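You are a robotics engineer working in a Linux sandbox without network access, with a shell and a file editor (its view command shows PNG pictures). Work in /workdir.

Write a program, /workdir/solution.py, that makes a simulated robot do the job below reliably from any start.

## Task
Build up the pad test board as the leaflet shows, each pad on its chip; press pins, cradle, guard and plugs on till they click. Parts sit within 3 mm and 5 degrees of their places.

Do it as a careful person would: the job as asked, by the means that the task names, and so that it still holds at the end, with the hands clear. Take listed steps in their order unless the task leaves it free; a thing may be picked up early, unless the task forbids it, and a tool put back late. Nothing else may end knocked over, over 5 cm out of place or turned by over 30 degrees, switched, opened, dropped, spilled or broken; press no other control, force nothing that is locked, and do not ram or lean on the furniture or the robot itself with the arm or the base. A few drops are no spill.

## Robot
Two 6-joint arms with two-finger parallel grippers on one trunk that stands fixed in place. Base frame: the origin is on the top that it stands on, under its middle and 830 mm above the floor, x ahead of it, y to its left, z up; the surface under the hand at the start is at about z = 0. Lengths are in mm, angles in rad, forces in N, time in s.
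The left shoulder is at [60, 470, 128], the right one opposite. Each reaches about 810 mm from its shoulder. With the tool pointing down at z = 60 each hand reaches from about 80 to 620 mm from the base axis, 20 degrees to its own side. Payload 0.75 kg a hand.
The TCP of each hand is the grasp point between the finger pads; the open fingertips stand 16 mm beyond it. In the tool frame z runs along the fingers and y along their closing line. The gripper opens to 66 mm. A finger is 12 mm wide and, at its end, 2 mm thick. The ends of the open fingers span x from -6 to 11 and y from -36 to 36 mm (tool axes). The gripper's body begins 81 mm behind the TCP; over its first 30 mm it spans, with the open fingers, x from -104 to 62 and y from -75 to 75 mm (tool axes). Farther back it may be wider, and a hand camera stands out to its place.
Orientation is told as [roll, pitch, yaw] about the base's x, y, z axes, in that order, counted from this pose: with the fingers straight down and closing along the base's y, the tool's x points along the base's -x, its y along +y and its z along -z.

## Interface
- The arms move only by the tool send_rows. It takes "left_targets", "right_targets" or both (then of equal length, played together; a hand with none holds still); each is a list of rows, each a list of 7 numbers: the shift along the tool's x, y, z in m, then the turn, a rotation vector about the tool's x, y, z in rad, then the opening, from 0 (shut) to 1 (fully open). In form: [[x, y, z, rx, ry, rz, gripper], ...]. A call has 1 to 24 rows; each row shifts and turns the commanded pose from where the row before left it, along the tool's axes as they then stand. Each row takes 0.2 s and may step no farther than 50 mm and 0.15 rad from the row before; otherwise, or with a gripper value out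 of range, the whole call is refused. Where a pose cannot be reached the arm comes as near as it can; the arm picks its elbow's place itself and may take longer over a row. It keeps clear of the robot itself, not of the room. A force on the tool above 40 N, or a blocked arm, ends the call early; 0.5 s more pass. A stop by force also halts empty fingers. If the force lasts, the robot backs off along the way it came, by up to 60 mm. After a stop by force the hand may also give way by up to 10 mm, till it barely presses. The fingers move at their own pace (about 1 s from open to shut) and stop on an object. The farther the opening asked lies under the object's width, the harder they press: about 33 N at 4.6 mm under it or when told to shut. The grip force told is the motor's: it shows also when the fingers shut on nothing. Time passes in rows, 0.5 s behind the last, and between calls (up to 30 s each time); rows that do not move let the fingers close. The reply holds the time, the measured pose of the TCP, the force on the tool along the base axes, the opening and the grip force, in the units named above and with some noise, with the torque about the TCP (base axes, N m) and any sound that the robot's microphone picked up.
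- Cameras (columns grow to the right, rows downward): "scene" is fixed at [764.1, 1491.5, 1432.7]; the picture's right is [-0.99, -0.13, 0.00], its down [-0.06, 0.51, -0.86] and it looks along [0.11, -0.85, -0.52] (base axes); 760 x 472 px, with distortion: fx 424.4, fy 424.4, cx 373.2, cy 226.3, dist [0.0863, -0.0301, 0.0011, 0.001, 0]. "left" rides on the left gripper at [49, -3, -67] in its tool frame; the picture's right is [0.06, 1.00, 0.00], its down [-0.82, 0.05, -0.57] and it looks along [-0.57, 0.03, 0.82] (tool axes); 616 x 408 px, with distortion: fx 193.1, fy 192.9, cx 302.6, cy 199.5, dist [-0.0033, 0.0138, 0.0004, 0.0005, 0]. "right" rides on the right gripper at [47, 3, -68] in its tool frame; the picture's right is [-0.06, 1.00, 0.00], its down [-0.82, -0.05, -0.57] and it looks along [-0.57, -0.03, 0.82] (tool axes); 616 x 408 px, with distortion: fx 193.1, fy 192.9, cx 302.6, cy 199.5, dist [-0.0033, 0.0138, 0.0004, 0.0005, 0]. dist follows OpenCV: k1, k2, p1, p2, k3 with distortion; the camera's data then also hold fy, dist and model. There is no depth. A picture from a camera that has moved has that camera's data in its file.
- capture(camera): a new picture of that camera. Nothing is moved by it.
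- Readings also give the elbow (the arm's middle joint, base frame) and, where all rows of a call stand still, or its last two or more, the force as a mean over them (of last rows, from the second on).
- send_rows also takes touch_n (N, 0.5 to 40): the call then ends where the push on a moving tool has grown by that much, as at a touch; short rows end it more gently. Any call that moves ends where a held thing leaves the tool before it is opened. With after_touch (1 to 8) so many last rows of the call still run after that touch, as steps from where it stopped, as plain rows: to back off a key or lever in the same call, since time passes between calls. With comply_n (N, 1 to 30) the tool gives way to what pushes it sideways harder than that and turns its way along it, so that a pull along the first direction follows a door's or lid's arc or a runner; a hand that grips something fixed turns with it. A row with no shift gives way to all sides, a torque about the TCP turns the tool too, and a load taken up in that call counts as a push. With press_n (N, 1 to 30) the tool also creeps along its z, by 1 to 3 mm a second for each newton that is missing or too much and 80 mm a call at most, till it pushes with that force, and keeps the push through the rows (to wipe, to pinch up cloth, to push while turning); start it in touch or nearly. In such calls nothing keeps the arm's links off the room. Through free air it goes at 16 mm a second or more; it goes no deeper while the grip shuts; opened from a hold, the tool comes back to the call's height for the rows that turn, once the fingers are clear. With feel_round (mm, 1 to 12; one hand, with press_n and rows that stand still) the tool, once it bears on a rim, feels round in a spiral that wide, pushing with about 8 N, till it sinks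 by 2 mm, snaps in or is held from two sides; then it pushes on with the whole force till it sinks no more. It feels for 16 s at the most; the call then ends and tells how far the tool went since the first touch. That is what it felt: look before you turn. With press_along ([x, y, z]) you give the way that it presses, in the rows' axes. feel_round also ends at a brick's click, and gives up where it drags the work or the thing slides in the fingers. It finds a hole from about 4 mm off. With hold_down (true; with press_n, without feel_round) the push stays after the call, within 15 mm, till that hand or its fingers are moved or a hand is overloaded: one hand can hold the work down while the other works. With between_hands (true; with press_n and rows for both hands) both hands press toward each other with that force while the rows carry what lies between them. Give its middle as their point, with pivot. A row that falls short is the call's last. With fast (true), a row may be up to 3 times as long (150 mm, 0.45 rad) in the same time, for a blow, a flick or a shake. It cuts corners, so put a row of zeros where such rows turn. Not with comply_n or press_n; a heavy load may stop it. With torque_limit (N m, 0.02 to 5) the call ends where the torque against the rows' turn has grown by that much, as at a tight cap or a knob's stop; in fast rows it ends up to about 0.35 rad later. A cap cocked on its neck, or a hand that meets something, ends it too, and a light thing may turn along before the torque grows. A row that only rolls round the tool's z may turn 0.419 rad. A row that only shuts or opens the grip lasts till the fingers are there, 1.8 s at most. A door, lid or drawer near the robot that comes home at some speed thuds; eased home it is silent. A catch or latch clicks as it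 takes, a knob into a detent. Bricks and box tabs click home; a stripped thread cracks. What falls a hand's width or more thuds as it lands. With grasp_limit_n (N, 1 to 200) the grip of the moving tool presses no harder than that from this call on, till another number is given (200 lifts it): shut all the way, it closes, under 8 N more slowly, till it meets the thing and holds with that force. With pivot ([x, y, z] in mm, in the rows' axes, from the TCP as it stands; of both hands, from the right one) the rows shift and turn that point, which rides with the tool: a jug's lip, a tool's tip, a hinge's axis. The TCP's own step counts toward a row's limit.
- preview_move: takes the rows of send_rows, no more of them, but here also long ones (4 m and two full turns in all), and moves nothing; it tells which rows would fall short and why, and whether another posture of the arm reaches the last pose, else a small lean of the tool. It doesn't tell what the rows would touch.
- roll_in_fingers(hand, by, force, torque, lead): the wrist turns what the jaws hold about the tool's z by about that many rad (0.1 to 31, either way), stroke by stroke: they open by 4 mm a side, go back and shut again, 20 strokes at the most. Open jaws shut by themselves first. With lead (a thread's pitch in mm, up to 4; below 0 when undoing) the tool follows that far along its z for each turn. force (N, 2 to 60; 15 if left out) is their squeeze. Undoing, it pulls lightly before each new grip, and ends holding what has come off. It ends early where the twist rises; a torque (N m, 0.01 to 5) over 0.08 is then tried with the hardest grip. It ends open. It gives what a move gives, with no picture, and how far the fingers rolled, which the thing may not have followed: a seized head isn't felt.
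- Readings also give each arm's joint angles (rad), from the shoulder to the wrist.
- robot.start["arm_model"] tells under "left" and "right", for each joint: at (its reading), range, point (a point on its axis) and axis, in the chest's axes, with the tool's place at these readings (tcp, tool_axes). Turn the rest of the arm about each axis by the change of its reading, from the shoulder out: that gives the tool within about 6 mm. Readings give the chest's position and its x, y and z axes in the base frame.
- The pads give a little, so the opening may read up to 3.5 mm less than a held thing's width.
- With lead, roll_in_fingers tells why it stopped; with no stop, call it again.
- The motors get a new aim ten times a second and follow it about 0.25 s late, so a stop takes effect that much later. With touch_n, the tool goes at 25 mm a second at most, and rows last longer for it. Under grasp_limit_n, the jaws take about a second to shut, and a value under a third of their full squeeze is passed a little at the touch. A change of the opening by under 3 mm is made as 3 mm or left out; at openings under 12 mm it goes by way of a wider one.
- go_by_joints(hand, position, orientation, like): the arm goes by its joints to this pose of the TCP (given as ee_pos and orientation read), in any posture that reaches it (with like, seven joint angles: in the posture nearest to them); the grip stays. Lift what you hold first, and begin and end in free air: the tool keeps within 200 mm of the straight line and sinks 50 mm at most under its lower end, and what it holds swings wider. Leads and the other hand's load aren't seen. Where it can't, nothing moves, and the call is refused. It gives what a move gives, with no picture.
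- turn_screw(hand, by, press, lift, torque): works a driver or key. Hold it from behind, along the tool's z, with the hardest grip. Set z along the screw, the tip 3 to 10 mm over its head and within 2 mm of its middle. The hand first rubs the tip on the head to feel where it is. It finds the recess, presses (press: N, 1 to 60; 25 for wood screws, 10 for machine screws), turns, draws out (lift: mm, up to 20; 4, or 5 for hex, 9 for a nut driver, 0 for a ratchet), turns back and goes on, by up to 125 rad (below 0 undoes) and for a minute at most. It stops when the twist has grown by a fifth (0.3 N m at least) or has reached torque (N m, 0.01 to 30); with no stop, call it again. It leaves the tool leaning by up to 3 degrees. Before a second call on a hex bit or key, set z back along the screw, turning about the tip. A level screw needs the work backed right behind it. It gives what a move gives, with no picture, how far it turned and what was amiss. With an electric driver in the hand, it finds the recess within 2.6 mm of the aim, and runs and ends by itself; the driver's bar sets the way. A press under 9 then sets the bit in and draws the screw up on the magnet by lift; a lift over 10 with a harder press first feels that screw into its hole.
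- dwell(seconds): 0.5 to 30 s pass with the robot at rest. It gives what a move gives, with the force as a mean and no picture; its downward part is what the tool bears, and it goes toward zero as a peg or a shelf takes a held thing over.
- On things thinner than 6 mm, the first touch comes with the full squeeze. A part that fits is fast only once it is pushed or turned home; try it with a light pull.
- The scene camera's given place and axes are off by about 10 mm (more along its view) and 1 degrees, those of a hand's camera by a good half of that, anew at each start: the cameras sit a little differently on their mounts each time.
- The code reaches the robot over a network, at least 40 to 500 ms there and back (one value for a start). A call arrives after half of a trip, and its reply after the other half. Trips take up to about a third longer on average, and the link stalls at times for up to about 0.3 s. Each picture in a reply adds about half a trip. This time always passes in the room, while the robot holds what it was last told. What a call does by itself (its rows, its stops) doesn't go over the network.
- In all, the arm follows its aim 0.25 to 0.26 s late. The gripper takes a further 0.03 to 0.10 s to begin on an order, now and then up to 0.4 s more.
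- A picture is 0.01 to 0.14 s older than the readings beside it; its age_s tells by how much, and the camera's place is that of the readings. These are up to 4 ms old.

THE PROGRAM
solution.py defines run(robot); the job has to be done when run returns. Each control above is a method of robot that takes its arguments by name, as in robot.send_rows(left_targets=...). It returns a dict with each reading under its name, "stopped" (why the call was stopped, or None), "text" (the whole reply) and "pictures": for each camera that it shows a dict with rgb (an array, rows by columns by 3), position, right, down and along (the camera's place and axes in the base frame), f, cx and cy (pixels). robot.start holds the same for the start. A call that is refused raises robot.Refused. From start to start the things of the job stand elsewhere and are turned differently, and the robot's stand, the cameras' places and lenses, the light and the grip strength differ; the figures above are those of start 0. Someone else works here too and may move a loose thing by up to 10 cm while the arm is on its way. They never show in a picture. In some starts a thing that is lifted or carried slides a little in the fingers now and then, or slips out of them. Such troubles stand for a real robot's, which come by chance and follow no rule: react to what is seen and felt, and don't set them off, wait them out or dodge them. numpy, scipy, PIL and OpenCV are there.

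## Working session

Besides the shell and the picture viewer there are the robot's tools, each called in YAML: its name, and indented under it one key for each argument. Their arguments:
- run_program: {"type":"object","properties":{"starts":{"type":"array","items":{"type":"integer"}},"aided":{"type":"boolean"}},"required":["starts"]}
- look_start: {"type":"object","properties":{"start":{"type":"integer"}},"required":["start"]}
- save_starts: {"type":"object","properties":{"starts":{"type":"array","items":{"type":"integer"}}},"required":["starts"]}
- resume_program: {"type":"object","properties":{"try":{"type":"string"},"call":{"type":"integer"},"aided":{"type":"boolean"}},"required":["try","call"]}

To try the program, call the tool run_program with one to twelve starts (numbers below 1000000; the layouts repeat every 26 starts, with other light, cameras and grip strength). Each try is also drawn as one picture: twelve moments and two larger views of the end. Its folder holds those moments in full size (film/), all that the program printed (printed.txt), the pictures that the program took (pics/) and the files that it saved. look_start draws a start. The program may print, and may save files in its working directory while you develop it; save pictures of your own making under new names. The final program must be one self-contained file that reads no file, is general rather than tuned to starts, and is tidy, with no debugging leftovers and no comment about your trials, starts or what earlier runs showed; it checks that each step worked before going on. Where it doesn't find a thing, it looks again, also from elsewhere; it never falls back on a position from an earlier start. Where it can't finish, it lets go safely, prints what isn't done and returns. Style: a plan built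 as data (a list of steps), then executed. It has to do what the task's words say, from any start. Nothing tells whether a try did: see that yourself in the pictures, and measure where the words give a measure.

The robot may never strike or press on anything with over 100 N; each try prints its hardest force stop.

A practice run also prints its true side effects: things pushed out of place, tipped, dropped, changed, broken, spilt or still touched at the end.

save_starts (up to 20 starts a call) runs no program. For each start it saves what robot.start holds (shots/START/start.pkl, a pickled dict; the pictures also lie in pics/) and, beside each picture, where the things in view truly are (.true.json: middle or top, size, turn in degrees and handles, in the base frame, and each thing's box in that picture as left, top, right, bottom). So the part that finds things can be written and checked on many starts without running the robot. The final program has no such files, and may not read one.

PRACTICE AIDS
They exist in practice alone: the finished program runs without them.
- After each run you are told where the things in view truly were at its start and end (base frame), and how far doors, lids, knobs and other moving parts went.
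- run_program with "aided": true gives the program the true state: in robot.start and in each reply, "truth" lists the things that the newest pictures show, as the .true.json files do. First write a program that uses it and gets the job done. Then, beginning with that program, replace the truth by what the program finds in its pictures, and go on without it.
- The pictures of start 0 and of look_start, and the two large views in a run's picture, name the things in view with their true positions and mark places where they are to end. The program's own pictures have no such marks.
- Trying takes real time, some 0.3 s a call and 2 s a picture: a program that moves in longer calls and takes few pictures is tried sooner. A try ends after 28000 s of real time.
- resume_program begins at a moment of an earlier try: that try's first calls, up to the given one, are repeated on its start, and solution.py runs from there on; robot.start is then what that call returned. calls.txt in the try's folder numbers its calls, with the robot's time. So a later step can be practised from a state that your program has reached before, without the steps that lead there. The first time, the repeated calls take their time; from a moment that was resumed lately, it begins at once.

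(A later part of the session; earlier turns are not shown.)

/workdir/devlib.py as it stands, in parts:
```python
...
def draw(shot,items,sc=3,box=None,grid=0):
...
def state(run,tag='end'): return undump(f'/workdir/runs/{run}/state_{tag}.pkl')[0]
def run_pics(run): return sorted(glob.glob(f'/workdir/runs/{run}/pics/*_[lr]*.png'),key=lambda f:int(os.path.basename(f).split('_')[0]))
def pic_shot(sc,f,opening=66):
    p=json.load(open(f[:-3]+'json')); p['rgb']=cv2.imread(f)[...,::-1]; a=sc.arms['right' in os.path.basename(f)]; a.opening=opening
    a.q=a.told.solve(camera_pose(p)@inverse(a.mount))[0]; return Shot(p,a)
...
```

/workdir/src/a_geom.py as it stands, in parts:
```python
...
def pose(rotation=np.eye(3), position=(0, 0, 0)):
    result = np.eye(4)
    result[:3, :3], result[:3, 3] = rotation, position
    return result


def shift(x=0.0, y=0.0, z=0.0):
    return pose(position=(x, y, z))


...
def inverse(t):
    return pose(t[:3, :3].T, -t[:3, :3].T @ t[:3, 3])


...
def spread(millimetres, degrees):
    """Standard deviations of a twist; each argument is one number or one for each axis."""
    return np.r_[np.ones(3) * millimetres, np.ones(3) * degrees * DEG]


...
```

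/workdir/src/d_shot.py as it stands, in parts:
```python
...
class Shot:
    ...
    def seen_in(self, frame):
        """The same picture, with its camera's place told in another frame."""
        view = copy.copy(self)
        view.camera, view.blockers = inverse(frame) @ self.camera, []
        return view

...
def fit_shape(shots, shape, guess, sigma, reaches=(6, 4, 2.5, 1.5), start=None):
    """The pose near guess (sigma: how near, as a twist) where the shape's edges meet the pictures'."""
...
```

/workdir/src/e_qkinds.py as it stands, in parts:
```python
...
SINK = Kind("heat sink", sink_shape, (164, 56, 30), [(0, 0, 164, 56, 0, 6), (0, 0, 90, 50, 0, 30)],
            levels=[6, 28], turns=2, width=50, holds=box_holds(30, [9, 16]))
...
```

View /workdir/v/a.png

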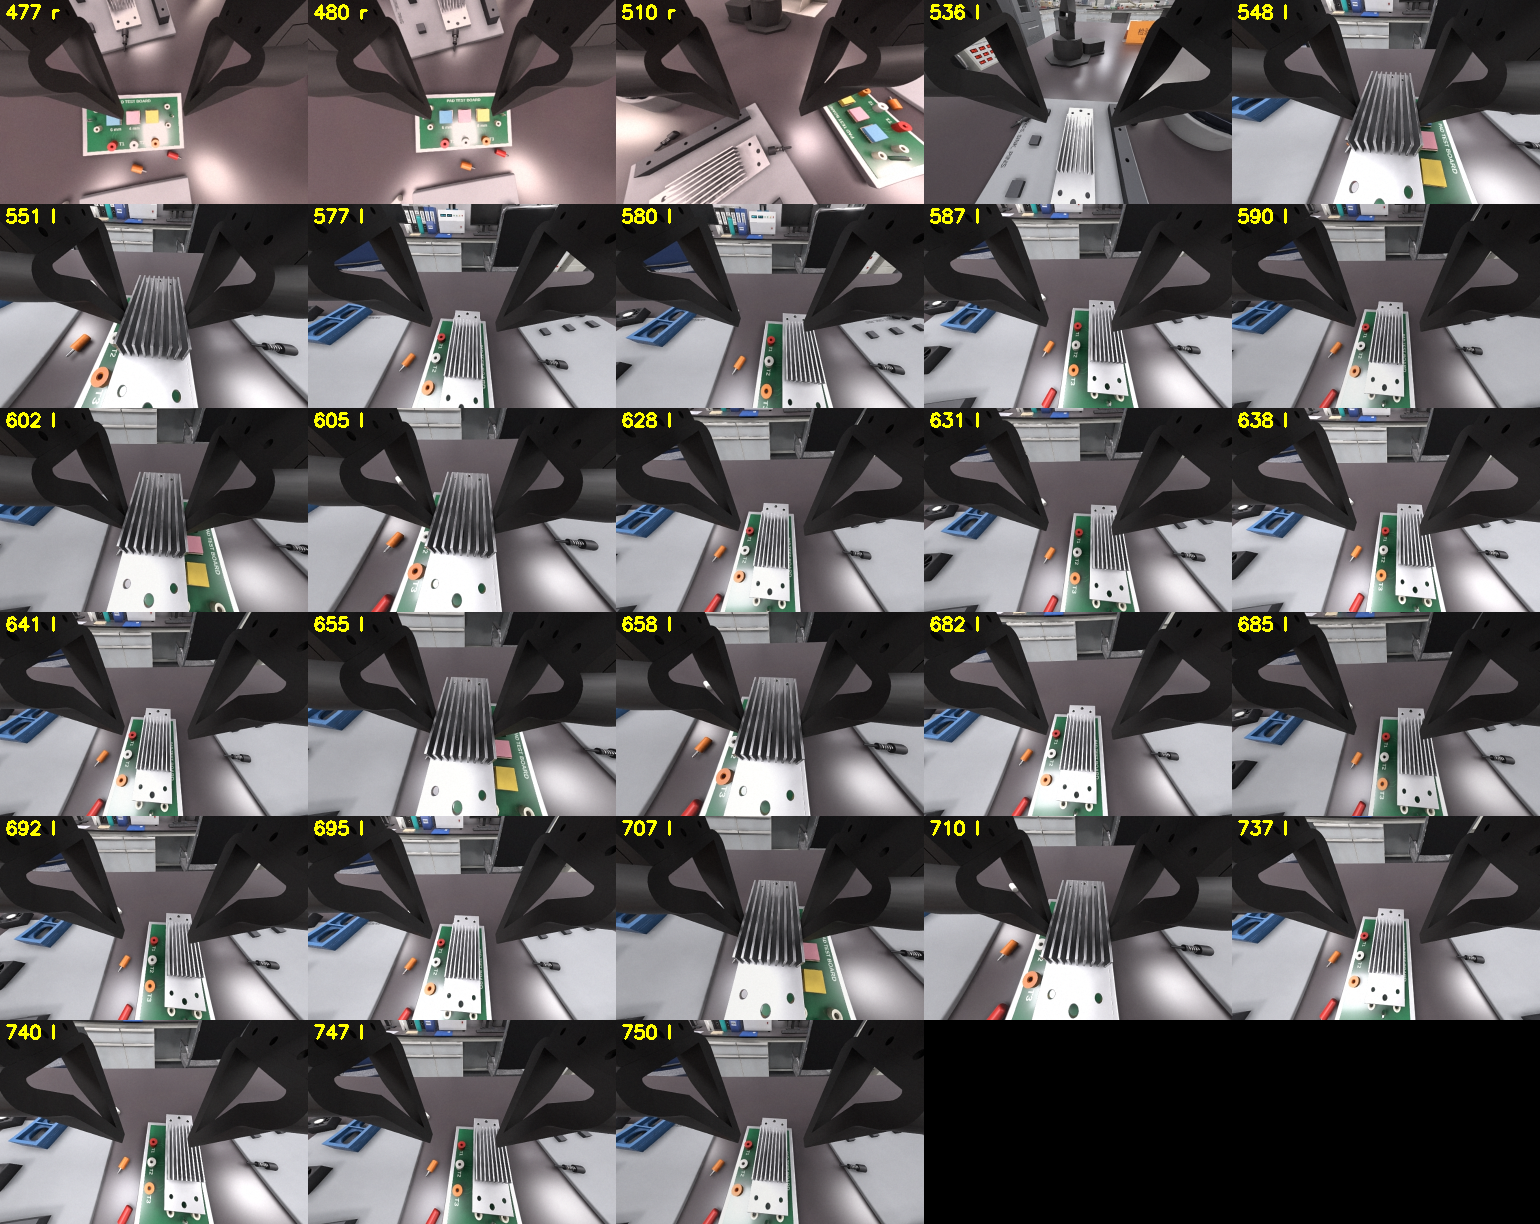

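View /workdir/v/b.png

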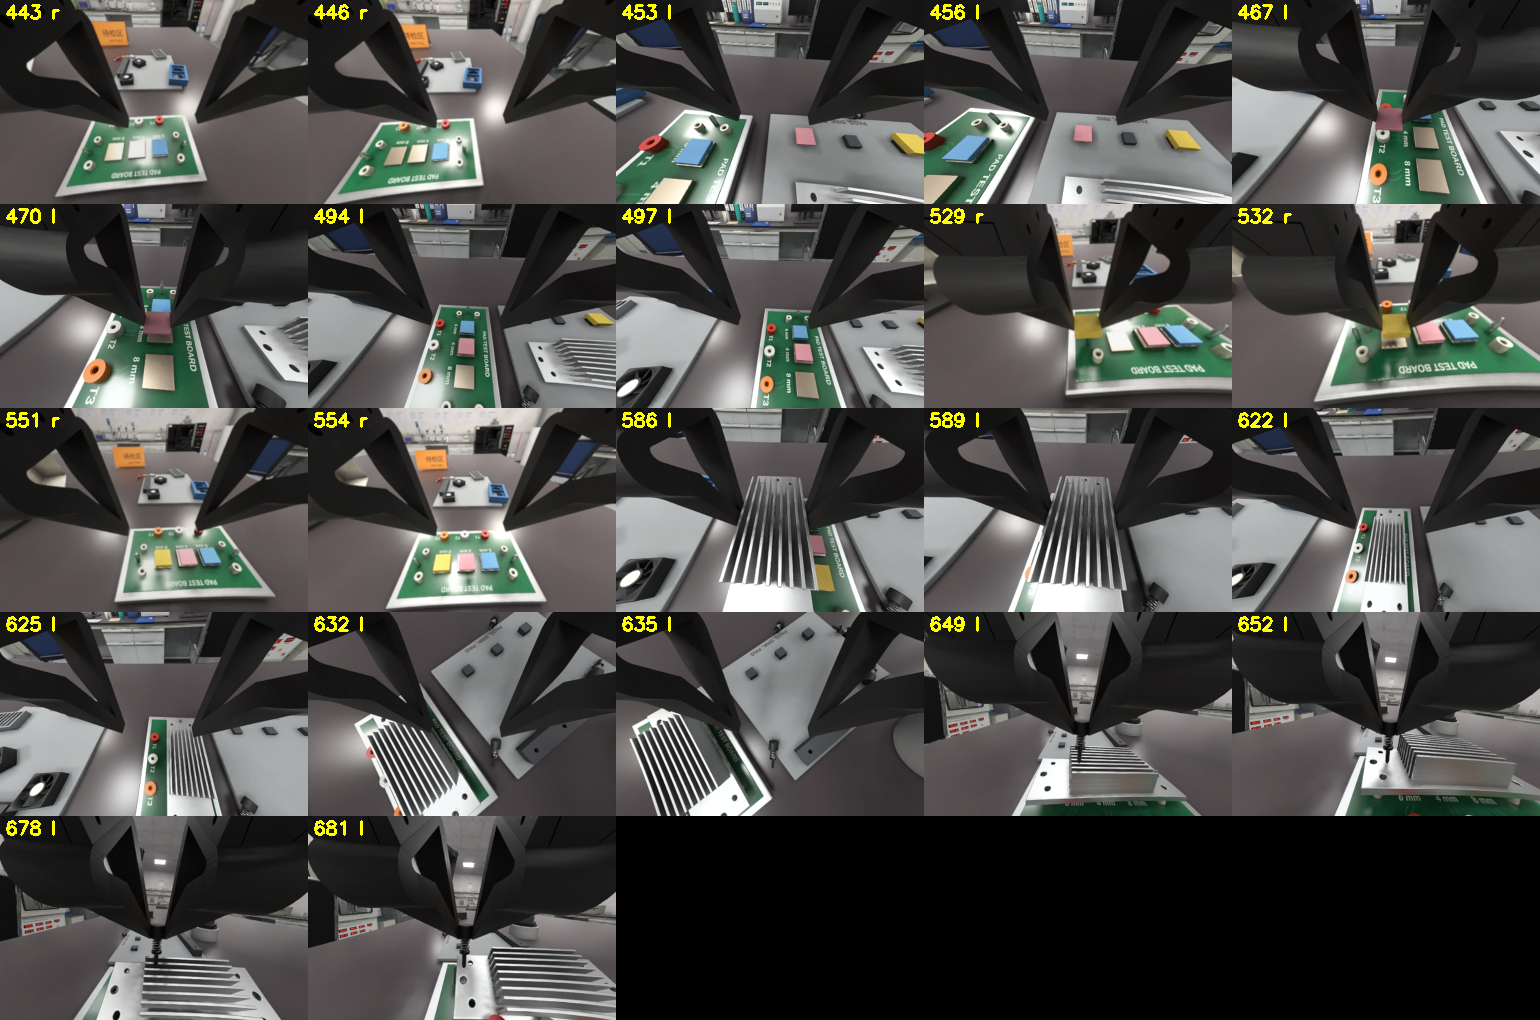

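```bash
cd /workdir && python - <<'EOF'
import glob,os,cv2,numpy as np
run='072_start2776'
caps=[int(l.split()[0]) for l in open(f'runs/{run}/calls.txt') if l.split()[-1]=='capture']
F=sorted([f for f in glob.glob(f'runs/{run}/pics/*.png') if int(os.path.basename(f).split('_')[0])>0],key=lambda f:int(os.path.basename(f).split('_')[0]))
D=dict(zip(caps,F)); T=[]
for c in (536,548,551,577,587,602,605,628):
    im=cv2.resize(cv2.imread(D[c])[::-1,::-1][110:,160:460],(390,388)); cv2.putText(im,str(c),(5,18),0,.6,(0,255,255),2); T.append(im)
cv2.imwrite('v/a.png',np.vstack([np.hstack(T[:4]),np.hstack(T[4:])]))
EOF
grep -n "def place_board" -B2 -A40 src/j_scene.py; grep -n "def find_again" -A25 src/j_scene.py; grep -n "def likely_places" -A12 src/j_scene.py;  grep -n "def on_board" -A5 src/j_scene.py; grep -n "def best_fit" -A22 src/*.py | cut -d- -f3-; cat x/dbg1.py; awk '/== \[6\]/,/== \[7\]/' runs/068_start2780/printed.txt | cut -c1-150
```

```text
100-        return [tray.pose @ shift(*hole) for tray in trays for hole in tray.kind.holes] + seats
101-
102:    def place_board(self, where):
103-        self.board.pose = where
104-        for thing in self.mounted:
105-            thing.pose = where @ thing.seat
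106-
107-    def add_mounted(self, thing, part):
108-        thing.part, thing.seat, kind, whole = part, shift(*part.seat), thing.kind, self.assembly
109-        self.mounted.append(thing)
110-        self.handled.pop(kind)
111-        self.examined, self.rigour = [], 1.0
112-        self.place_board(self.board.pose)
113-        whole.shape = whole.shape.joined(kind.shape, part.seat)
114-        whole.sketch = whole.sketch.joined(kind.sketch, part.seat)
115-
116-    def screen(self, shots, *but):
117-        """Tell the pictures which things stand in the view."""
118-        for shot in shots:
119-            shot.blockers = [(thing.kind.shape, thing.pose) for thing in self.things if thing not in but]
120-        return shots
121-
122-    def find_board(self, shots):
123-        """Find the board in pictures whose cameras are only roughly known; True if both arms saw it."""
124-        board = Thing(BOARD, None)
125-        sightings = [sight(shot, board, guesses, 14, self.rng) for shot in shots if (guesses := green_patches(shot))]
126-        sightings = [each for each in sightings if each]
127-        if not sightings:
128-            return False
129-        poses = np.array([shot.camera @ seen for shot, _, seen, _ in sightings])
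130-        places, headings = poses[:, :2, 3], poses[:, :2, 0]
131-        agree = (norm(places[:, None] - places, axis=2) < 130) & (headings @ headings.T > 0.8)
132-        board.pose = poses[agree.sum(1).argmax()]
133-        sightings = [each for each, good in zip(sightings, agree[agree.sum(1).argmax()]) if good]
134-        self.things = [thing for thing in self.things if thing is not self.board] + [board]
135-        self.board = board
136-        adjust(self.arms, sightings)
137-        return len({shot.arm for shot, _, _, _ in sightings}) == len(self.arms)
138-
139-    def calibrate(self, shots, doubts):
140-        """Refine the arms' models on the board and the trays, which lie within doubt mm of where they seem."""
141-        for doubt in doubts:
142-            for shot in shots:
191:    def find_again(self, shots, thing):
192-        """Note where a tray or the board has been moved to; False if the pictures don't show it."""
193-        kind = self.assembly if thing is self.board else thing.kind
194-        old = flat(*thing.pose[:2, 3], 0, heading(thing.pose))
195-        plan = PlanView(shots, old[:2, 3] - 290, old[:2, 3] + 290, 3, Bench(self.arms, self.of(LEAFLET, SIGN)))
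196-        guesses = [where for _, where in plan.suggest(thing.kind, (), 8, 25, 80) if where[:2, 0] @ old[:2, 0] > 0.3]
197-        sigma, fits = spread((10, 10, 0.01), (0.01, 0.01, 3)), []
198-        for shot in shots:
199-            shot.blockers = [(other.kind.shape, other.pose) for other in self.of(LEAFLET, SIGN)]
200-        for guess in [old] + guesses:
201-            near = [shot for shot in shots if norm(shot.camera[:3, 3] - guess[:3, 3]) < 520] or shots
202-            fits.append(fit_shape(near, kind.sketch, guess, sigma, (10, 7, 5, 3, 2)))
203-        fit = max(fits, key=lambda each: each.score * min(1, each.count / 150))
204-        note("again", kind.name, np.array([each.score for each in fits]), fit.count, to_twist(inverse(old) @ fit.pose) / spread(1, 1))  #D
205-        if fit.score < 0.35 or fit.count < 100:
206-            return False
207-        thing.pose = flat(*fit.pose[:2, 3], 0, heading(fit.pose))
208-        self.place_board(self.board.pose)
209-        return True
210-
211-    def see_trays(self, shots):
212-        """Note where close pictures put the trays; False if one isn't where it was."""
213-        sigma = spread((2, 2, 0.01), (0.01, 0.01, 0.6))
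214-        for tray in self.of(SINK_TRAY, FAN_TRAY):
215-            if near := [shot for shot in self.screen(shots, tray) if norm(shot.camera[:2, 3] - tray.centre[:2]) < 230]:
216-                fit = fit_shape(near, tray.kind.shape, tray.pose, sigma, (5, 3, 2, 1.5))
96:    def likely_places(self, kind):
97-        """The poses of rods that stand in their rack, and the seat that a part of this kind was on its way to."""
98-        trays = self.of(SINK_TRAY if kind is PIN else FAN_TRAY) if kind.round else []
99-        seats = [self.board.pose @ self.handled[kind]] if kind in self.handled else []
100-        return [tray.pose @ shift(*hole) for tray in trays for hole in tray.kind.holes] + seats
101-
102-    def place_board(self, where):
103-        self.board.pose = where
104-        for thing in self.mounted:
105-            thing.pose = where @ thing.seat
106-
107-    def add_mounted(self, thing, part):
108-        thing.part, thing.seat, kind, whole = part, shift(*part.seat), thing.kind, self.assembly
93:    def on_board(self, kind, where):
94-        return self.level(apply(where, kind.head), 3 if kind.round else -6) == BOARD.ground
95-
96-    def likely_places(self, kind):
97-        """The poses of rods that stand in their rack, and the seat that a part of this kind was on its way to."""
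98-        trays = self.of(SINK_TRAY if kind is PIN else FAN_TRAY) if kind.round else []
src/g_calib.py:65:def best_fit(shots, kind, guesses, sigma, rng, tries, reach=8, enough=0.75):
    """The best fit from repeated searches around the guesses."""
    fits = []
    for _ in range(tries):
        for guess in guesses:
            start = seek(shots, kind.sketch, guess, sigma, rng, reach)
            start = seek(shots, kind.sketch, start, sigma / 3, rng, reach // 2)
            fits.append(fit_shape(shots, kind.shape, guess, 2 * sigma, (2.5, 2, 1.5), start))
        best = max(fits, key=lambda fit: fit.score * fit.count ** 0.2)
        if best.score > enough:
            break
    return best


def sight(shot, thing, guesses, doubt, rng):
    """A sighting of a thing in one picture, for adjust; None if the thing doesn't show well."""
    fit = best_fit([shot], thing.kind, guesses, spread(doubt, doubt / 4), rng, int(doubt / 2), 4 + doubt, 0.65)
    if fit.score > 0.55 and fit.count > 0.3 * len(thing.kind.shape.points):
        return shot, thing, inverse(shot.camera) @ fit.pose, whitening(fit.information, 0.5, 0.25)


def green_patches(shot):
    """Poses of the board that would explain a green patch of its size in the picture."""


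class Spy:
    def __init__(s,robot): s.__dict__['r']=robot
    def __getattr__(s,k):
        f=getattr(s.r,k)
        if k in('start','Refused'): return f
        def g(**a):
            r=f(**a); DBG.calls+=1; DBG.last=r; DBG.now=r.get('time',DBG.now)
            for t in r.get('truth') or []:
                if 'size' in t: DBG.truth[t['name']]=[u for u in DBG.truth.get(t['name'],[]) if norm(np.subtract(u['centre'],t['centre']))>6]+[t]
            return r
        return g
def _shot_state(s):
    d=dict(s.__dict__); d['rgb']=cv2.imencode('.png',d['rgb'])[1]; d.pop('packed'); d['free']=np.packbits(d['free'],1); d['blockers']=[]; return d
def _shot_load(s,d):
    s.__dict__.update(d); s.rgb=cv2.imdecode(d['rgb'],1); s.free=np.unpackbits(d['free'],1).astype(bool); s.packed=np.uint16(np.rint(256*cv2.GaussianBlur(s.rgb.astype(np.float32),(0,0),.6)))
def _shot_copy(s):
    c=Shot.__new__(Shot); c.__dict__.update(s.__dict__); return c
class Kept:
    def __init__(s,shot,prior): s.d=_shot_state(shot); s.d['prior']=prior
    def __reduce__(s): return copyreg._reconstructor,(Shot,object,None),s.d
import copyreg,resource
Shot.__copy__=_shot_copy; Shot.__getstate__=_shot_state; Shot.__setstate__=_shot_load
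_G=globals()
class _P(pickle.Pickler):
    def persistent_id(s,o):
        if isinstance(o,Spy): return 'robot'
        if isinstance(o,Kind):
            for k,v in _G.items():
                if v is o: return k
        if isinstance(o,type) and _G.get(o.__name__) is o and o.__module__==Arm.__module__: return o.__name__
class _U(pickle.Unpickler):
    robot=None
    def persistent_load(s,k): return _U.robot if k=='robot' else _G[k]
def dump(obj,path):
    with open(path,'wb') as f: _P(f,2).dump(obj)
def undump(path): return _U(open(path,'rb')).load()
def snapshot(scene,tag):
    o=scene.overview; scene.overview=[]
    for a in scene.arms: a.reply={k:v for k,v in a.reply.items() if k!='pictures'}
    dump((scene,DBG.calls),f'state_{tag}.pkl'); scene.overview=o
_carry_out=carry_out
def carry_out(scene,step):
    DBG.scene=scene; k=[i for i,s in enumerate(PLAN+TIDYING) if s is step]
    if k: snapshot(scene,k[0])
    t=time.time(); c=time.process_time(); print(f'== {k} {step.what} call {DBG.calls} t={DBG.now:.0f}',flush=True); ok=_carry_out(scene,step); note('ok' if ok else 'FAILED',f'{time.time()-t:.0f}s cpu {time.process_time()-c:.0f}s {resource.getrusage(0).ru_maxrss//1000}MB'); return ok
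_run=run
def run(robot):
    spy=_U.robot=Spy(robot); print({k:v for k,v in os.environ.items() if 'THREAD' in k},cv2.getNumThreads())
    try:
        if RESUME and robot.start['time']>0:
            for name,step,steps in RESUME:
                f=f'/workdir/runs/{name}/state_{step}.pkl'; scene,DBG.calls=undump(f if os.path.exists(f) else f'/workdir/runs/{name}/state_end.pkl')
                if all(norm(np.subtract(a.reply[a.name+'_ee_pos'],robot.start[a.name+'_ee_pos']))<8 for a in scene.arms): break
            else: raise Exception('no matching state')
            for a in scene.arms: a.__dict__={**dict(strain=np.zeros(6),aim=a.q+sag(a.q),failures=[],pops=[]),**a.__dict__}
            for t,s in zip(scene.mounted,PLAN[3:]): t.part=s.details[0]
            'inject' in _G and inject(scene,name)
            scene.__dict__={**Scene(scene.arms).__dict__,**scene.__dict__}
            if isinstance(scene.handled,set): scene.handled={}
            scene.assembly.__dict__={**BOARD.__dict__,**scene.assembly.__dict__}
            for k in steps:
                if not carry_out(scene,(PLAN+TIDYING)[k]): break
        else: _run(spy)
    except Exception: print(traceback.format_exc()[-900:])
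    finally:
        if DBG.scene: snapshot(DBG.scene,'end')
        if DBG.views: dump(DBG.views,'views.pkl')
    if QUIET: print("-"*1990)
== [6] set the heat sink on the pads call 473 t=1015
  #475 move heat sink Move left 1.72 True
  #484 approach heat sink [0.7]
  #484 then Move 1.74 True
  #500 at -1.13 [0.54 0.07 1.02] 15.50 62 [-1.5 7.1 -6.4]
  #501 shut 49.60
  #506 held 0.84 0.84 666 [0.34 0.14 0.61 0.23 -0.49 -0.1] [0.34 0.14 0.61 0.23 -0.5 -0.1]
  #506   taken  [0.32 0.12 0.62 0.23 -0.49 -0.1]
  #509 held 0.84 0.84 1330 [0.35 0.13 0.61 0.21 -0.49 -0.09] [0.36 0.13 0.61 0.22 -0.5 -0.09]
  #509   taken  [0.33 0.12 0.63 0.21 -0.49 -0.09]
  #509 board 0.62 421 [1.45 -1.59 -1.08 -0.03 -1.11 0.89]
  #513 over [0.6 -0.71 0.84]
  #518 over [-0.26 0.01 -0.37]
  #526 in [0 0] 6.27 [2.37 -1.47 6.27]
  #536 board 0.64 595 [-0.9 1.21 1.46 -0.53 1.07 -0.84]
  #536 mounted 0.67 1.00 1512 [-0.99 -1.76 5.84 1.53 4.01 1.17]
set the heat sink on the pads: the heat sink doesn't sit right
  #538 move heat sink Move left 0.01 True
  #546 approach heat sink [0.44]
  #546 then Move 0.01 True
  #552 at 0.34 [0.07 -0.19 -0.34] 4.60 62 [4.9 -4.9 2.3]
  #553 shut 49.60
  #558 held 0.77 0.78 661 [0.87 -0.22 1.01 -1.34 0.53 -0.19] [0.87 -0.25 1.02 -1.39 0.55 -0.19]
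  #558   taken  [0.79 -0.24 1.09 -1.34 0.53 -0.19]
  #561 held 0.78 0.78 1322 [0.87 -0.24 1.02 -1.38 0.54 -0.19] [0.87 -0.26 1.02 -1.42 0.55 -0.19]
  #561   taken  [0.79 -0.26 1.1 -1.38 0.54 -0.19]
  #561 board 0.61 377 [1.04 -1.25 -1.08 0.7 -0.8 0.39]
  #568 over [-0.29 0.47 -0.16]
  #574 over [-0.04 0.17 0.29]
  #584 in [0 0] 0.60 [1.14 0.3 0.6]
  #594 board 0.60 690 [-0.7 0.88 0.74 -1.5 1 -0.68]
  #594 mounted 0.61 1.00 1552 [0.84 -0.35 1.34 2.48 0.07 0.77]
  #594 ok 99s cpu 5s 304MB
== [7] press the first pin in call 594 t=1196
```

View /workdir/v/a.png

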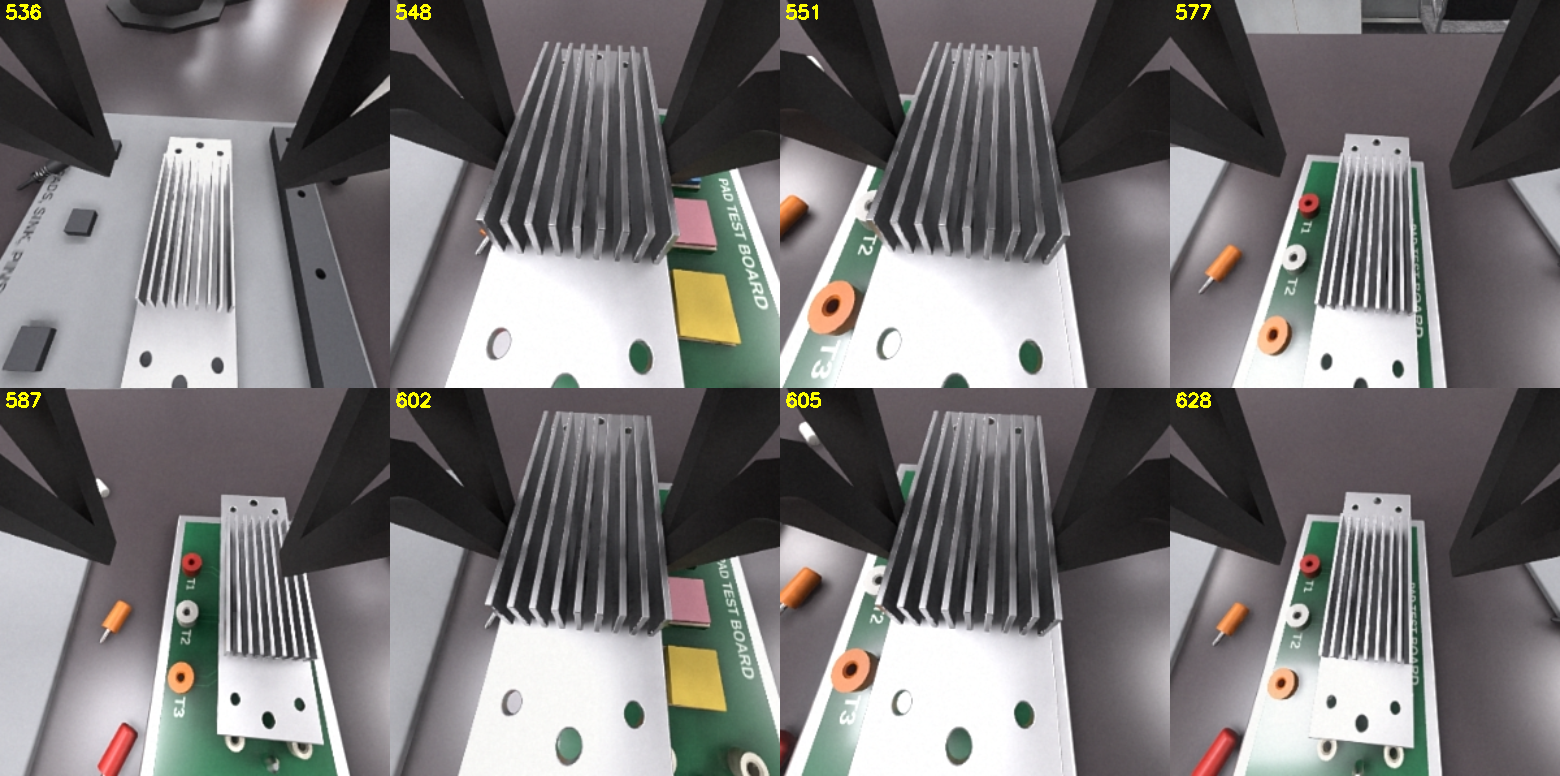

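```bash
cd /workdir; grep -n "def pic_shot" -A14 devlib.py; sed -n 1,31p src/d_shot.py; grep -n "def seek" -A28 src/*.py | cut -d- -f3-; cat > p18.py <<'EOF'
from devlib import *
run='072_start2776'; sc=state('063_start2620','6')
caps=[int(l.split()[0]) for l in open(f'runs/{run}/calls.txt') if l.split()[-1]=='capture']
F=[f for f in run_pics(run) if int(os.path.basename(f).split('_')[0])>0]; D=dict(zip(caps,F)); T=[]
for c in (548,602):
    s=pic_shot(sc,D[c]); s.arm.opening=49.6
    v=s.seen_in(s.tool); v.blockers=[]
    res=[]
    for h in SINK.holds:
        for dx in (-24,-12,0,12,24):
            g=inverse(h.pose)@shift(x=dx)
            f=fit_shape([v],SINK.shape,g,spread(5,3),(6,4,2.5,2,1.5)); res.append((f.score,f.count,f.pose))
    res.sort(key=lambda r:-r[0])
    for r in res[:4]: print(c,'%.2f'%r[0],r[1],'tcp in sink',np.round(inverse(r[2])[:3,3],1),np.round(inverse(r[2])[:3,2],2))
    T.append(draw(v,[(SINK.shape,res[0][2])],1.2))
cv2.imwrite('v/a.png',np.hstack(T)[...,::-1])
print([ (np.round(h.pose[:3,3]),np.round(h.pose[:3,2],2)) for h in SINK.holds][:12])
EOF
timeout 100 python p18.py
```

```text
84:def pic_shot(sc,f,opening=66):
85-    p=json.load(open(f[:-3]+'json')); p['rgb']=cv2.imread(f)[...,::-1]; a=sc.arms['right' in os.path.basename(f)]; a.opening=opening
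86-    a.q=a.told.solve(camera_pose(p)@inverse(a.mount))[0]; return Shot(p,a)
87-def why(sc,th,where=None,opening=None,n=3):
88-    k=th.kind; where=th.pose if where is None else where; lying=k.round and abs(where[2,2])<.95
89-    tools=upright(k,where)@(k.turns[::12] if lying else k.turns)@np.array([h.pose for h in k.holds])[:,None]
90-    names=['ground','robot']+[t.kind.name for t in sc.things if t is not th]
91-    for arm in sc.arms:
92-        q,r=arm.link.solve(tools); ok=within_reach(q,r)&(tools[...,2,2]<-.45); idx=np.argwhere(ok)
93-        if not len(idx): print('  ',arm.name,'out of reach',r.min().round()); continue
94-        room=sc.room(arm,q[ok],opening or k.width+6,[th]); room[:,0]+=2.5
95-        for i in np.argsort(-room.min(1))[:n]:
96-            print('  ',arm.name,'hold',idx[i],'lean',int(np.degrees(np.arccos(-tools[tuple(idx[i])][2,2]))),[(names[j],round(float(room[i,j]),1)) for j in np.argsort(room[i])[:3]])
97-def planmap(sc,extra=(),pts=(),s=0.55):
98-    img=np.full((int(1300*s),int(1100*s),3),255,np.uint8); P=lambda p:np.rint(np.c_[(p[:,0]+150)*s,(650-p[:,1])*s]).astype(np.int32)


# ---------------------------------------------------------------- pictures

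Fit = namedtuple("Fit", "pose score count information")
FINGER_RIM = np.array([(-18.1, 4.6, -30), (-1.4, 0, 16.4), (8.4, 0, 16.4), (8.4, 2, 16.4),
                       (13.6, 13.7, -10), (21, 24, -27)])


def camera_pose(picture):
    u, _, v = np.linalg.svd(np.array([picture["right"], picture["down"], picture["along"]]).T)
    return pose(u @ v, picture["position"])


class Shot:
    """One picture of a hand camera, with the arm's joint readings and opening at that moment."""

    def __init__(self, picture, arm):
        self.rgb = np.ascontiguousarray(picture["rgb"])  #D
        self.arm, self.q, self.opening = arm, arm.q, arm.opening
        self.focal = np.array([picture["f"], picture.get("fy", picture["f"])])
        self.centre = np.array([picture["cx"], picture["cy"]])
        self.distortion = np.array(picture.get("dist", np.zeros(5)), float)
        self.packed = np.uint16(np.rint(256 * cv2.GaussianBlur(picture["rgb"].astype("f", "C"), (0, 0), 0.6)))
        self.blockers = []
        self.refresh()

    @property
    def smooth(self):
        return self.packed / np.float32(256)

src/d_shot.py:131:def seek(shots, shape, guess, sigma, rng, reach):
    """The pose, among very many around the guess, at which the shape's edges lie on most contrast."""
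    steps, heights, slope, contrast = gather(shots, shape, guess, reach)
    if len(slope) < 8:
        return guess
    marks = np.pad(contrast / (contrast + 0.06), ((0, 0), (1, 1)))
    twists, centre = np.zeros((1, 6)), shape.points.mean(0)
    for share in (0.8, 0.3, 0.12):
        jitter = rng.normal(size=(1200, 6)) * sigma * share
        jitter[:, :3] -= np.cross(jitter[:, 3:], centre)
        twists = np.vstack([twists, twists[rng.integers(len(twists), size=len(jitter))] + jitter])
        columns = np.clip(2 * (twists @ slope.T - steps[0]) + 1.5, 0, len(steps) + 1).astype(int)
        twists = twists[np.argsort(-agreement(shape, heights, marks[np.arange(len(slope)), columns]))[:25]]
    moved = from_twist(twists[0])
    moved[:3, 3] += centre + np.cross(twists[0, 3:], centre) - moved[:3, :3] @ centre
    return guess @ moved


def fit_shape(shots, shape, guess, sigma, reaches=(6, 4, 2.5, 1.5), start=None):
    """The pose near guess (sigma: how near, as a twist) where the shape's edges meet the pictures'."""
    where, prior = guess if start is None else start, np.eye(6)
    prior[:3, 3:] = np.cross(np.eye(3), shape.points.mean(0)).T if shape else 0
    prior = prior.T @ np.diag(1 / np.square(sigma)) @ prior
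    for reach in reaches:
        steps, heights, slope, contrast = gather(shots, shape, where, reach)
        if not len(slope):
            return Fit(where, 0.0, 0, np.zeros((6, 6)))
        before, middle, after = contrast[:, :-2], contrast[:, 1:-1], contrast[:, 2:]
        peaks = middle * (middle >= before) * (middle > after)
548 0.68 751 tcp in sink [-11.9  -0.4  37.4] [ 0.15 -0.01 -0.99]
548 0.68 753 tcp in sink [-12.   -0.3  37.4] [ 0.15 -0.02 -0.99]
548 0.66 770 tcp in sink [-21.2  -0.4  37.4] [ 0.15 -0.01 -0.99]
548 0.63 772 tcp in sink [-23.9  -0.4  37.4] [ 0.15 -0.01 -0.99]
602 0.67 783 tcp in sink [-18.6  -0.5  37.9] [ 0.01 -0.01 -1.  ]
602 0.65 780 tcp in sink [-10.9  -0.5  37.9] [-0.   -0.01 -1.  ]
602 0.64 777 tcp in sink [-10.8  -0.5  37.9] [ 0. -0. -1.]
602 0.62 794 tcp in sink [-20.3  -0.5  38. ] [-0.   -0.01 -1.  ]Traceback (most recent call last):
  File "/workdir/p18.py", line 16, in <module>
    cv2.imwrite('v/a.png',np.hstack(T)[...,::-1])
                          ~~~~~~~~~^^^
    return _nx.concatenate(arrs, 1, dtype=dtype, casting=casting)
           ~~~~~~~~~~~~~~~^^^^^^^^^^^^^^^^^^^^^^^^^^^^^^^^^^^^^^^
ValueError: all the input array dimensions except for the concatenation axis must match exactly, but along dimension 0, the array at index 0 has size 332 and the array at index 1 has size 354
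```

```bash
cd /workdir && sed -n 88,130p src/d_shot.py; sed -n 156,172p src/d_shot.py; sed -n 1,60p src/c_shape.py; grep -n "def sink_shape" -A16 src/e_parts.py; grep -n "class Kind" -A28 src/e_qkinds.py
```

```text
    def outline(self, shape, where):
        """The edge points of a part at this pose that the picture can show, and their directions."""
        to_camera = inverse(self.camera) @ where
        points, tangents = shape.outline(inverse(to_camera)[:3, 3])
        seen = self.shows(self.pixels(apply(to_camera, points)))
        for other, place in self.blockers:
            back = inverse(place)
            seen &= ~other.hides(apply(back, self.camera[:3, 3]), apply(back @ where, points), -0.7)
        return points[seen], tangents[seen]

    def profiles(self, shape, where, steps):
        """For each edge point that shows: its height on the part, how it moves across its edge
        with a twist of the part, and the picture's contrast at each of the steps across."""
        points, tangents = self.outline(shape, where)
        if len(points) < 3:
            return np.zeros(0), np.zeros((0, 6)), np.zeros((0, len(steps)))
        to_camera = inverse(self.camera) @ where
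        pixels = self.pixels(apply(to_camera, points))
        moves = np.stack([self.pixels(apply(to_camera, points + 0.01 * axis)) - pixels for axis in np.eye(3)], 1) / 0.01
        along = unit(np.einsum("ni,nij->nj", tangents, moves))
        normals = along[:, ::-1] * (-1, 1)
        slope = np.einsum("nij,nj->ni", moves, normals)
        line = pixels[:, None] + normals[:, None] * (steps[0] - 1.75 + 0.5 * np.arange(len(steps) + 7))[:, None]
        colours = sum(self.colours(line + k * along[:, None]) for k in (-1, 0, 1)) / 3
        grey, change = colours.mean(2), colours[:, 5:-2] - colours[:, 2:-5]
        level = grey.mean(1, keepdims=True) if shape.waist else (grey[:, 3:-4] + grey[:, 4:-3]) / 2
        return points[:, 2], np.c_[slope, np.cross(points, slope)], norm(change, axis=2) / 2.6 / (level + 25)


def gather(shots, shape, where, reach):
    """The edge profiles of a part in all the pictures, and the steps (pixels) at which they were taken."""
    steps = np.arange(-reach - 0.5, reach + 0.6, 0.5)
    return steps, *map(np.concatenate, zip(*(shot.profiles(shape or shot.only, where, steps) for shot in shots)))


def agreement(shape, heights, marks):
    """The mean of the marks (..., points), taken so that both halves of a waisted shape count."""
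    if not (shape and shape.waist):
        return marks.mean(-1)
    halves = np.array([heights < shape.waist, heights >= shape.waist]).T
    return np.sqrt(np.prod((marks @ halves + 0.5) / (halves.sum(0) + 1), -1))


        if not len(slope):
            return Fit(where, 0.0, 0, np.zeros((6, 6)))
        before, middle, after = contrast[:, :-2], contrast[:, 1:-1], contrast[:, 2:]
        peaks = middle * (middle >= before) * (middle > after)
        nearness = np.exp(-0.7 * (steps[1:-1] / reach) ** 2)
        index = np.arange(len(peaks)), (np.minimum(peaks, 0.25) ** 0.7 * nearness).argmax(1)
        bend = np.maximum(2 * middle[index] - before[index] - after[index], 1e-9)
        offset = steps[1:-1][index[1]] + 0.25 * np.clip((after[index] - before[index]) / bend, -1, 1)
        clear = ramp(peaks[index], 0.015, 0.065)
        drift, step = to_twist(inverse(guess) @ where), np.zeros(6)
        for scale in (1.0, 0.6, 0.4, 0.3, 0.3):
            weight = clear / (1 + ((offset - slope @ step) / max(scale * reach, 0.6)) ** 2) ** 2
            information = slope.T @ (slope * weight[:, None])
            step = np.linalg.solve(information + prior, slope.T @ (weight * offset) - prior @ drift)
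        where = where @ from_twist(step)
    marks = clear * np.exp(-0.5 * ((offset - slope @ step) / 0.7) ** 2)
    return Fit(where, float(agreement(shape, heights, marks)), len(marks), information)


# ---------------------------------------------------------------- shapes

class Shape:
    """A part: boxes and upright rods that hide what lies behind them, and edges that show.

    What lies below the waist has to fit as well as what lies above it. The first of its edge points, as many as
    landmarks tells, stay plain from any side."""

    def __init__(self, pitch, waist=0):
        self.pitch, self.waist, self.landmarks = pitch, waist, 0 if waist else None
        self.boxes, self.rods, self.sides = np.zeros((0, 2, 3)), np.zeros((0, 5)), []
        self.points, self.tangents = np.zeros((0, 3)), np.zeros((0, 3))

    def _add(self, points, tangents):
        self.points = np.vstack([self.points, points])
        self.tangents = np.vstack([self.tangents, tangents])
        return self

    def _along(self, a, b):
        a, b = np.array(a, float), np.array(b, float)
        count = max(1, int(norm(b - a) / self.pitch))
        share = (np.arange(count)[:, None] + 0.7) / (count + 0.4)
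        return a + share * (b - a), np.tile(unit(b - a), (count, 1))

    def line(self, a, b):
        return self._add(*self._along(a, b))

    def frame(self, x, y, length, width, z):
        corners = [(x + i * length / 2, y + j * width / 2, z)
                   for i, j in ((-1, -1), (1, -1), (1, 1), (-1, 1))]
        for k in range(4):
            self.line(corners[k - 1], corners[k])
        return self

    def ring(self, x, y, diameter, z):
        count = max(10, int(np.pi * diameter / self.pitch))
        angle = np.arange(count) * 2 * np.pi / count
        radial = np.c_[np.cos(angle), np.sin(angle), 0 * angle]
        return self._add(radial * diameter / 2 + (x, y, z), np.cross(UP, radial))

    def box(self, x, y, length, width, bottom, top, edges="top foot corners"):
        solid = [(x - length / 2, y - width / 2, bottom), (x + length / 2, y + width / 2, top)]
        self.boxes = np.vstack([self.boxes, [solid]])
        if "top" in edges:
            self.frame(x, y, length, width, top)
        if "foot" in edges:
            self.frame(x, y, length, width, bottom)
        if "corners" in edges:
            for i in (x - length / 2, x + length / 2):
                for j in (y - width / 2, y + width / 2):
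                    self.line((i, j, bottom), (i, j, top))
        return self

    def rod(self, x, y, diameter, bottom, top, edges="top foot sides"):
        self.rods = np.vstack([self.rods, (x, y, diameter / 2, bottom, top)])
        if "top" in edges:
            self.ring(x, y, diameter, top)
        if "foot" in edges:
32:def sink_shape(pitch):
33-    shape = Shape(pitch).box(0, 0, 163.6, 55.6, 0, 6, "top foot")
34-    for side in (-1, 1):
35-        shape.ring(side * 74, 0, 6.8, 6).ring(side * 66, -18, 5.2, 6).ring(side * 66, 18, 5.2, 6)
36-        shape.box(0, side * 24, 89.6, 2.1, 6, 30, "top corners")
37-    shape.landmarks = len(shape.points)
38-    for y in range(-18, 19, 6):
39-        shape.box(0, y, 89.6, 2.1, 6, 30, "top")
40-    return shape
41-
42-
43-def cradle_shape(pitch):
44-    shape = Shape(pitch).frame(0, 0, 97, 57, 23).box(0, 0, 97, 57, 0, 15, "foot")
45-    for side in (-1, 1):
46-        shape.frame(side * 22, 0, 41.5, 41.5, 23).frame(side * 22, 0, 41.5, 41.5, 15)
47-        shape.ring(side * 22, 0, 34, 15)
48-        shape.box(0, side * 24.6, 97, 7.8, 0, 23, "").box(side * 45.6, 0, 5.8, 57, 0, 23, "")
47:class Kind:
48-    """What all things of one sort share.
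49-
50-    levels are the heights of its plainest edges as it lies; paint is a word or a range of hues with their least
51-    saturation, which shows at its spots and not at its foils; turns tells how many turns about its upright leave it
52-    the same; flanks are the heights at which the sides of a rod show well."""
53-
54-    def __init__(self, name, draw, size, bulk=None, levels=(), paint=None, turns=1, width=0, holds=()):
55-        self.name, self.size, self.levels, self.paint = name, np.array(size), levels, paint
56-        self.width, self.holds, self.middle, self.round = width, holds, size[2] / 2 * UP, turns > 4
57-        self.solids = solids(*(bulk or [(0, 0, size[0], size[1], 0, size[2])]))
58-        self.turns = np.array([turn("z", 2 * np.pi * k / turns) for k in range(turns)])
59-        girth = np.sqrt(max(size))
60-        self.shape, self.sketch = draw(girth / 5), draw(girth / 2.2)
61-        self.squeeze, self.holes, self.ground, self.flanks = 200, (), 8, ()
62-        self.rests, self.rise, self.spots, self.foils = [np.eye(4)], 0, [self.middle[None]], []
63-        self.head = (size[2] - 8) * UP if self.round else self.middle
64-        self.skin = np.vstack([lattice(*((a, b, int((b - a) / girth) + 2) for a, b in box.T))
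65-                               for box in self.solids[:9]])
66-
67-
68-def on_axis(*groups):
69-    return [np.outer(heights, UP) for heights in groups]
70-
71-
72-def pad_kind(name, thickness, paint):
73-    kind = Kind(name, lambda pitch: pad_shape(pitch, thickness), (24, 24, thickness),
74-                levels=[14], paint=paint, turns=4, width=24, holds=box_holds(thickness, [0.3 * thickness]))
75-    kind.rests, kind.rise, kind.squeeze = [np.eye(4), shift(z=8)], 2, 15
```

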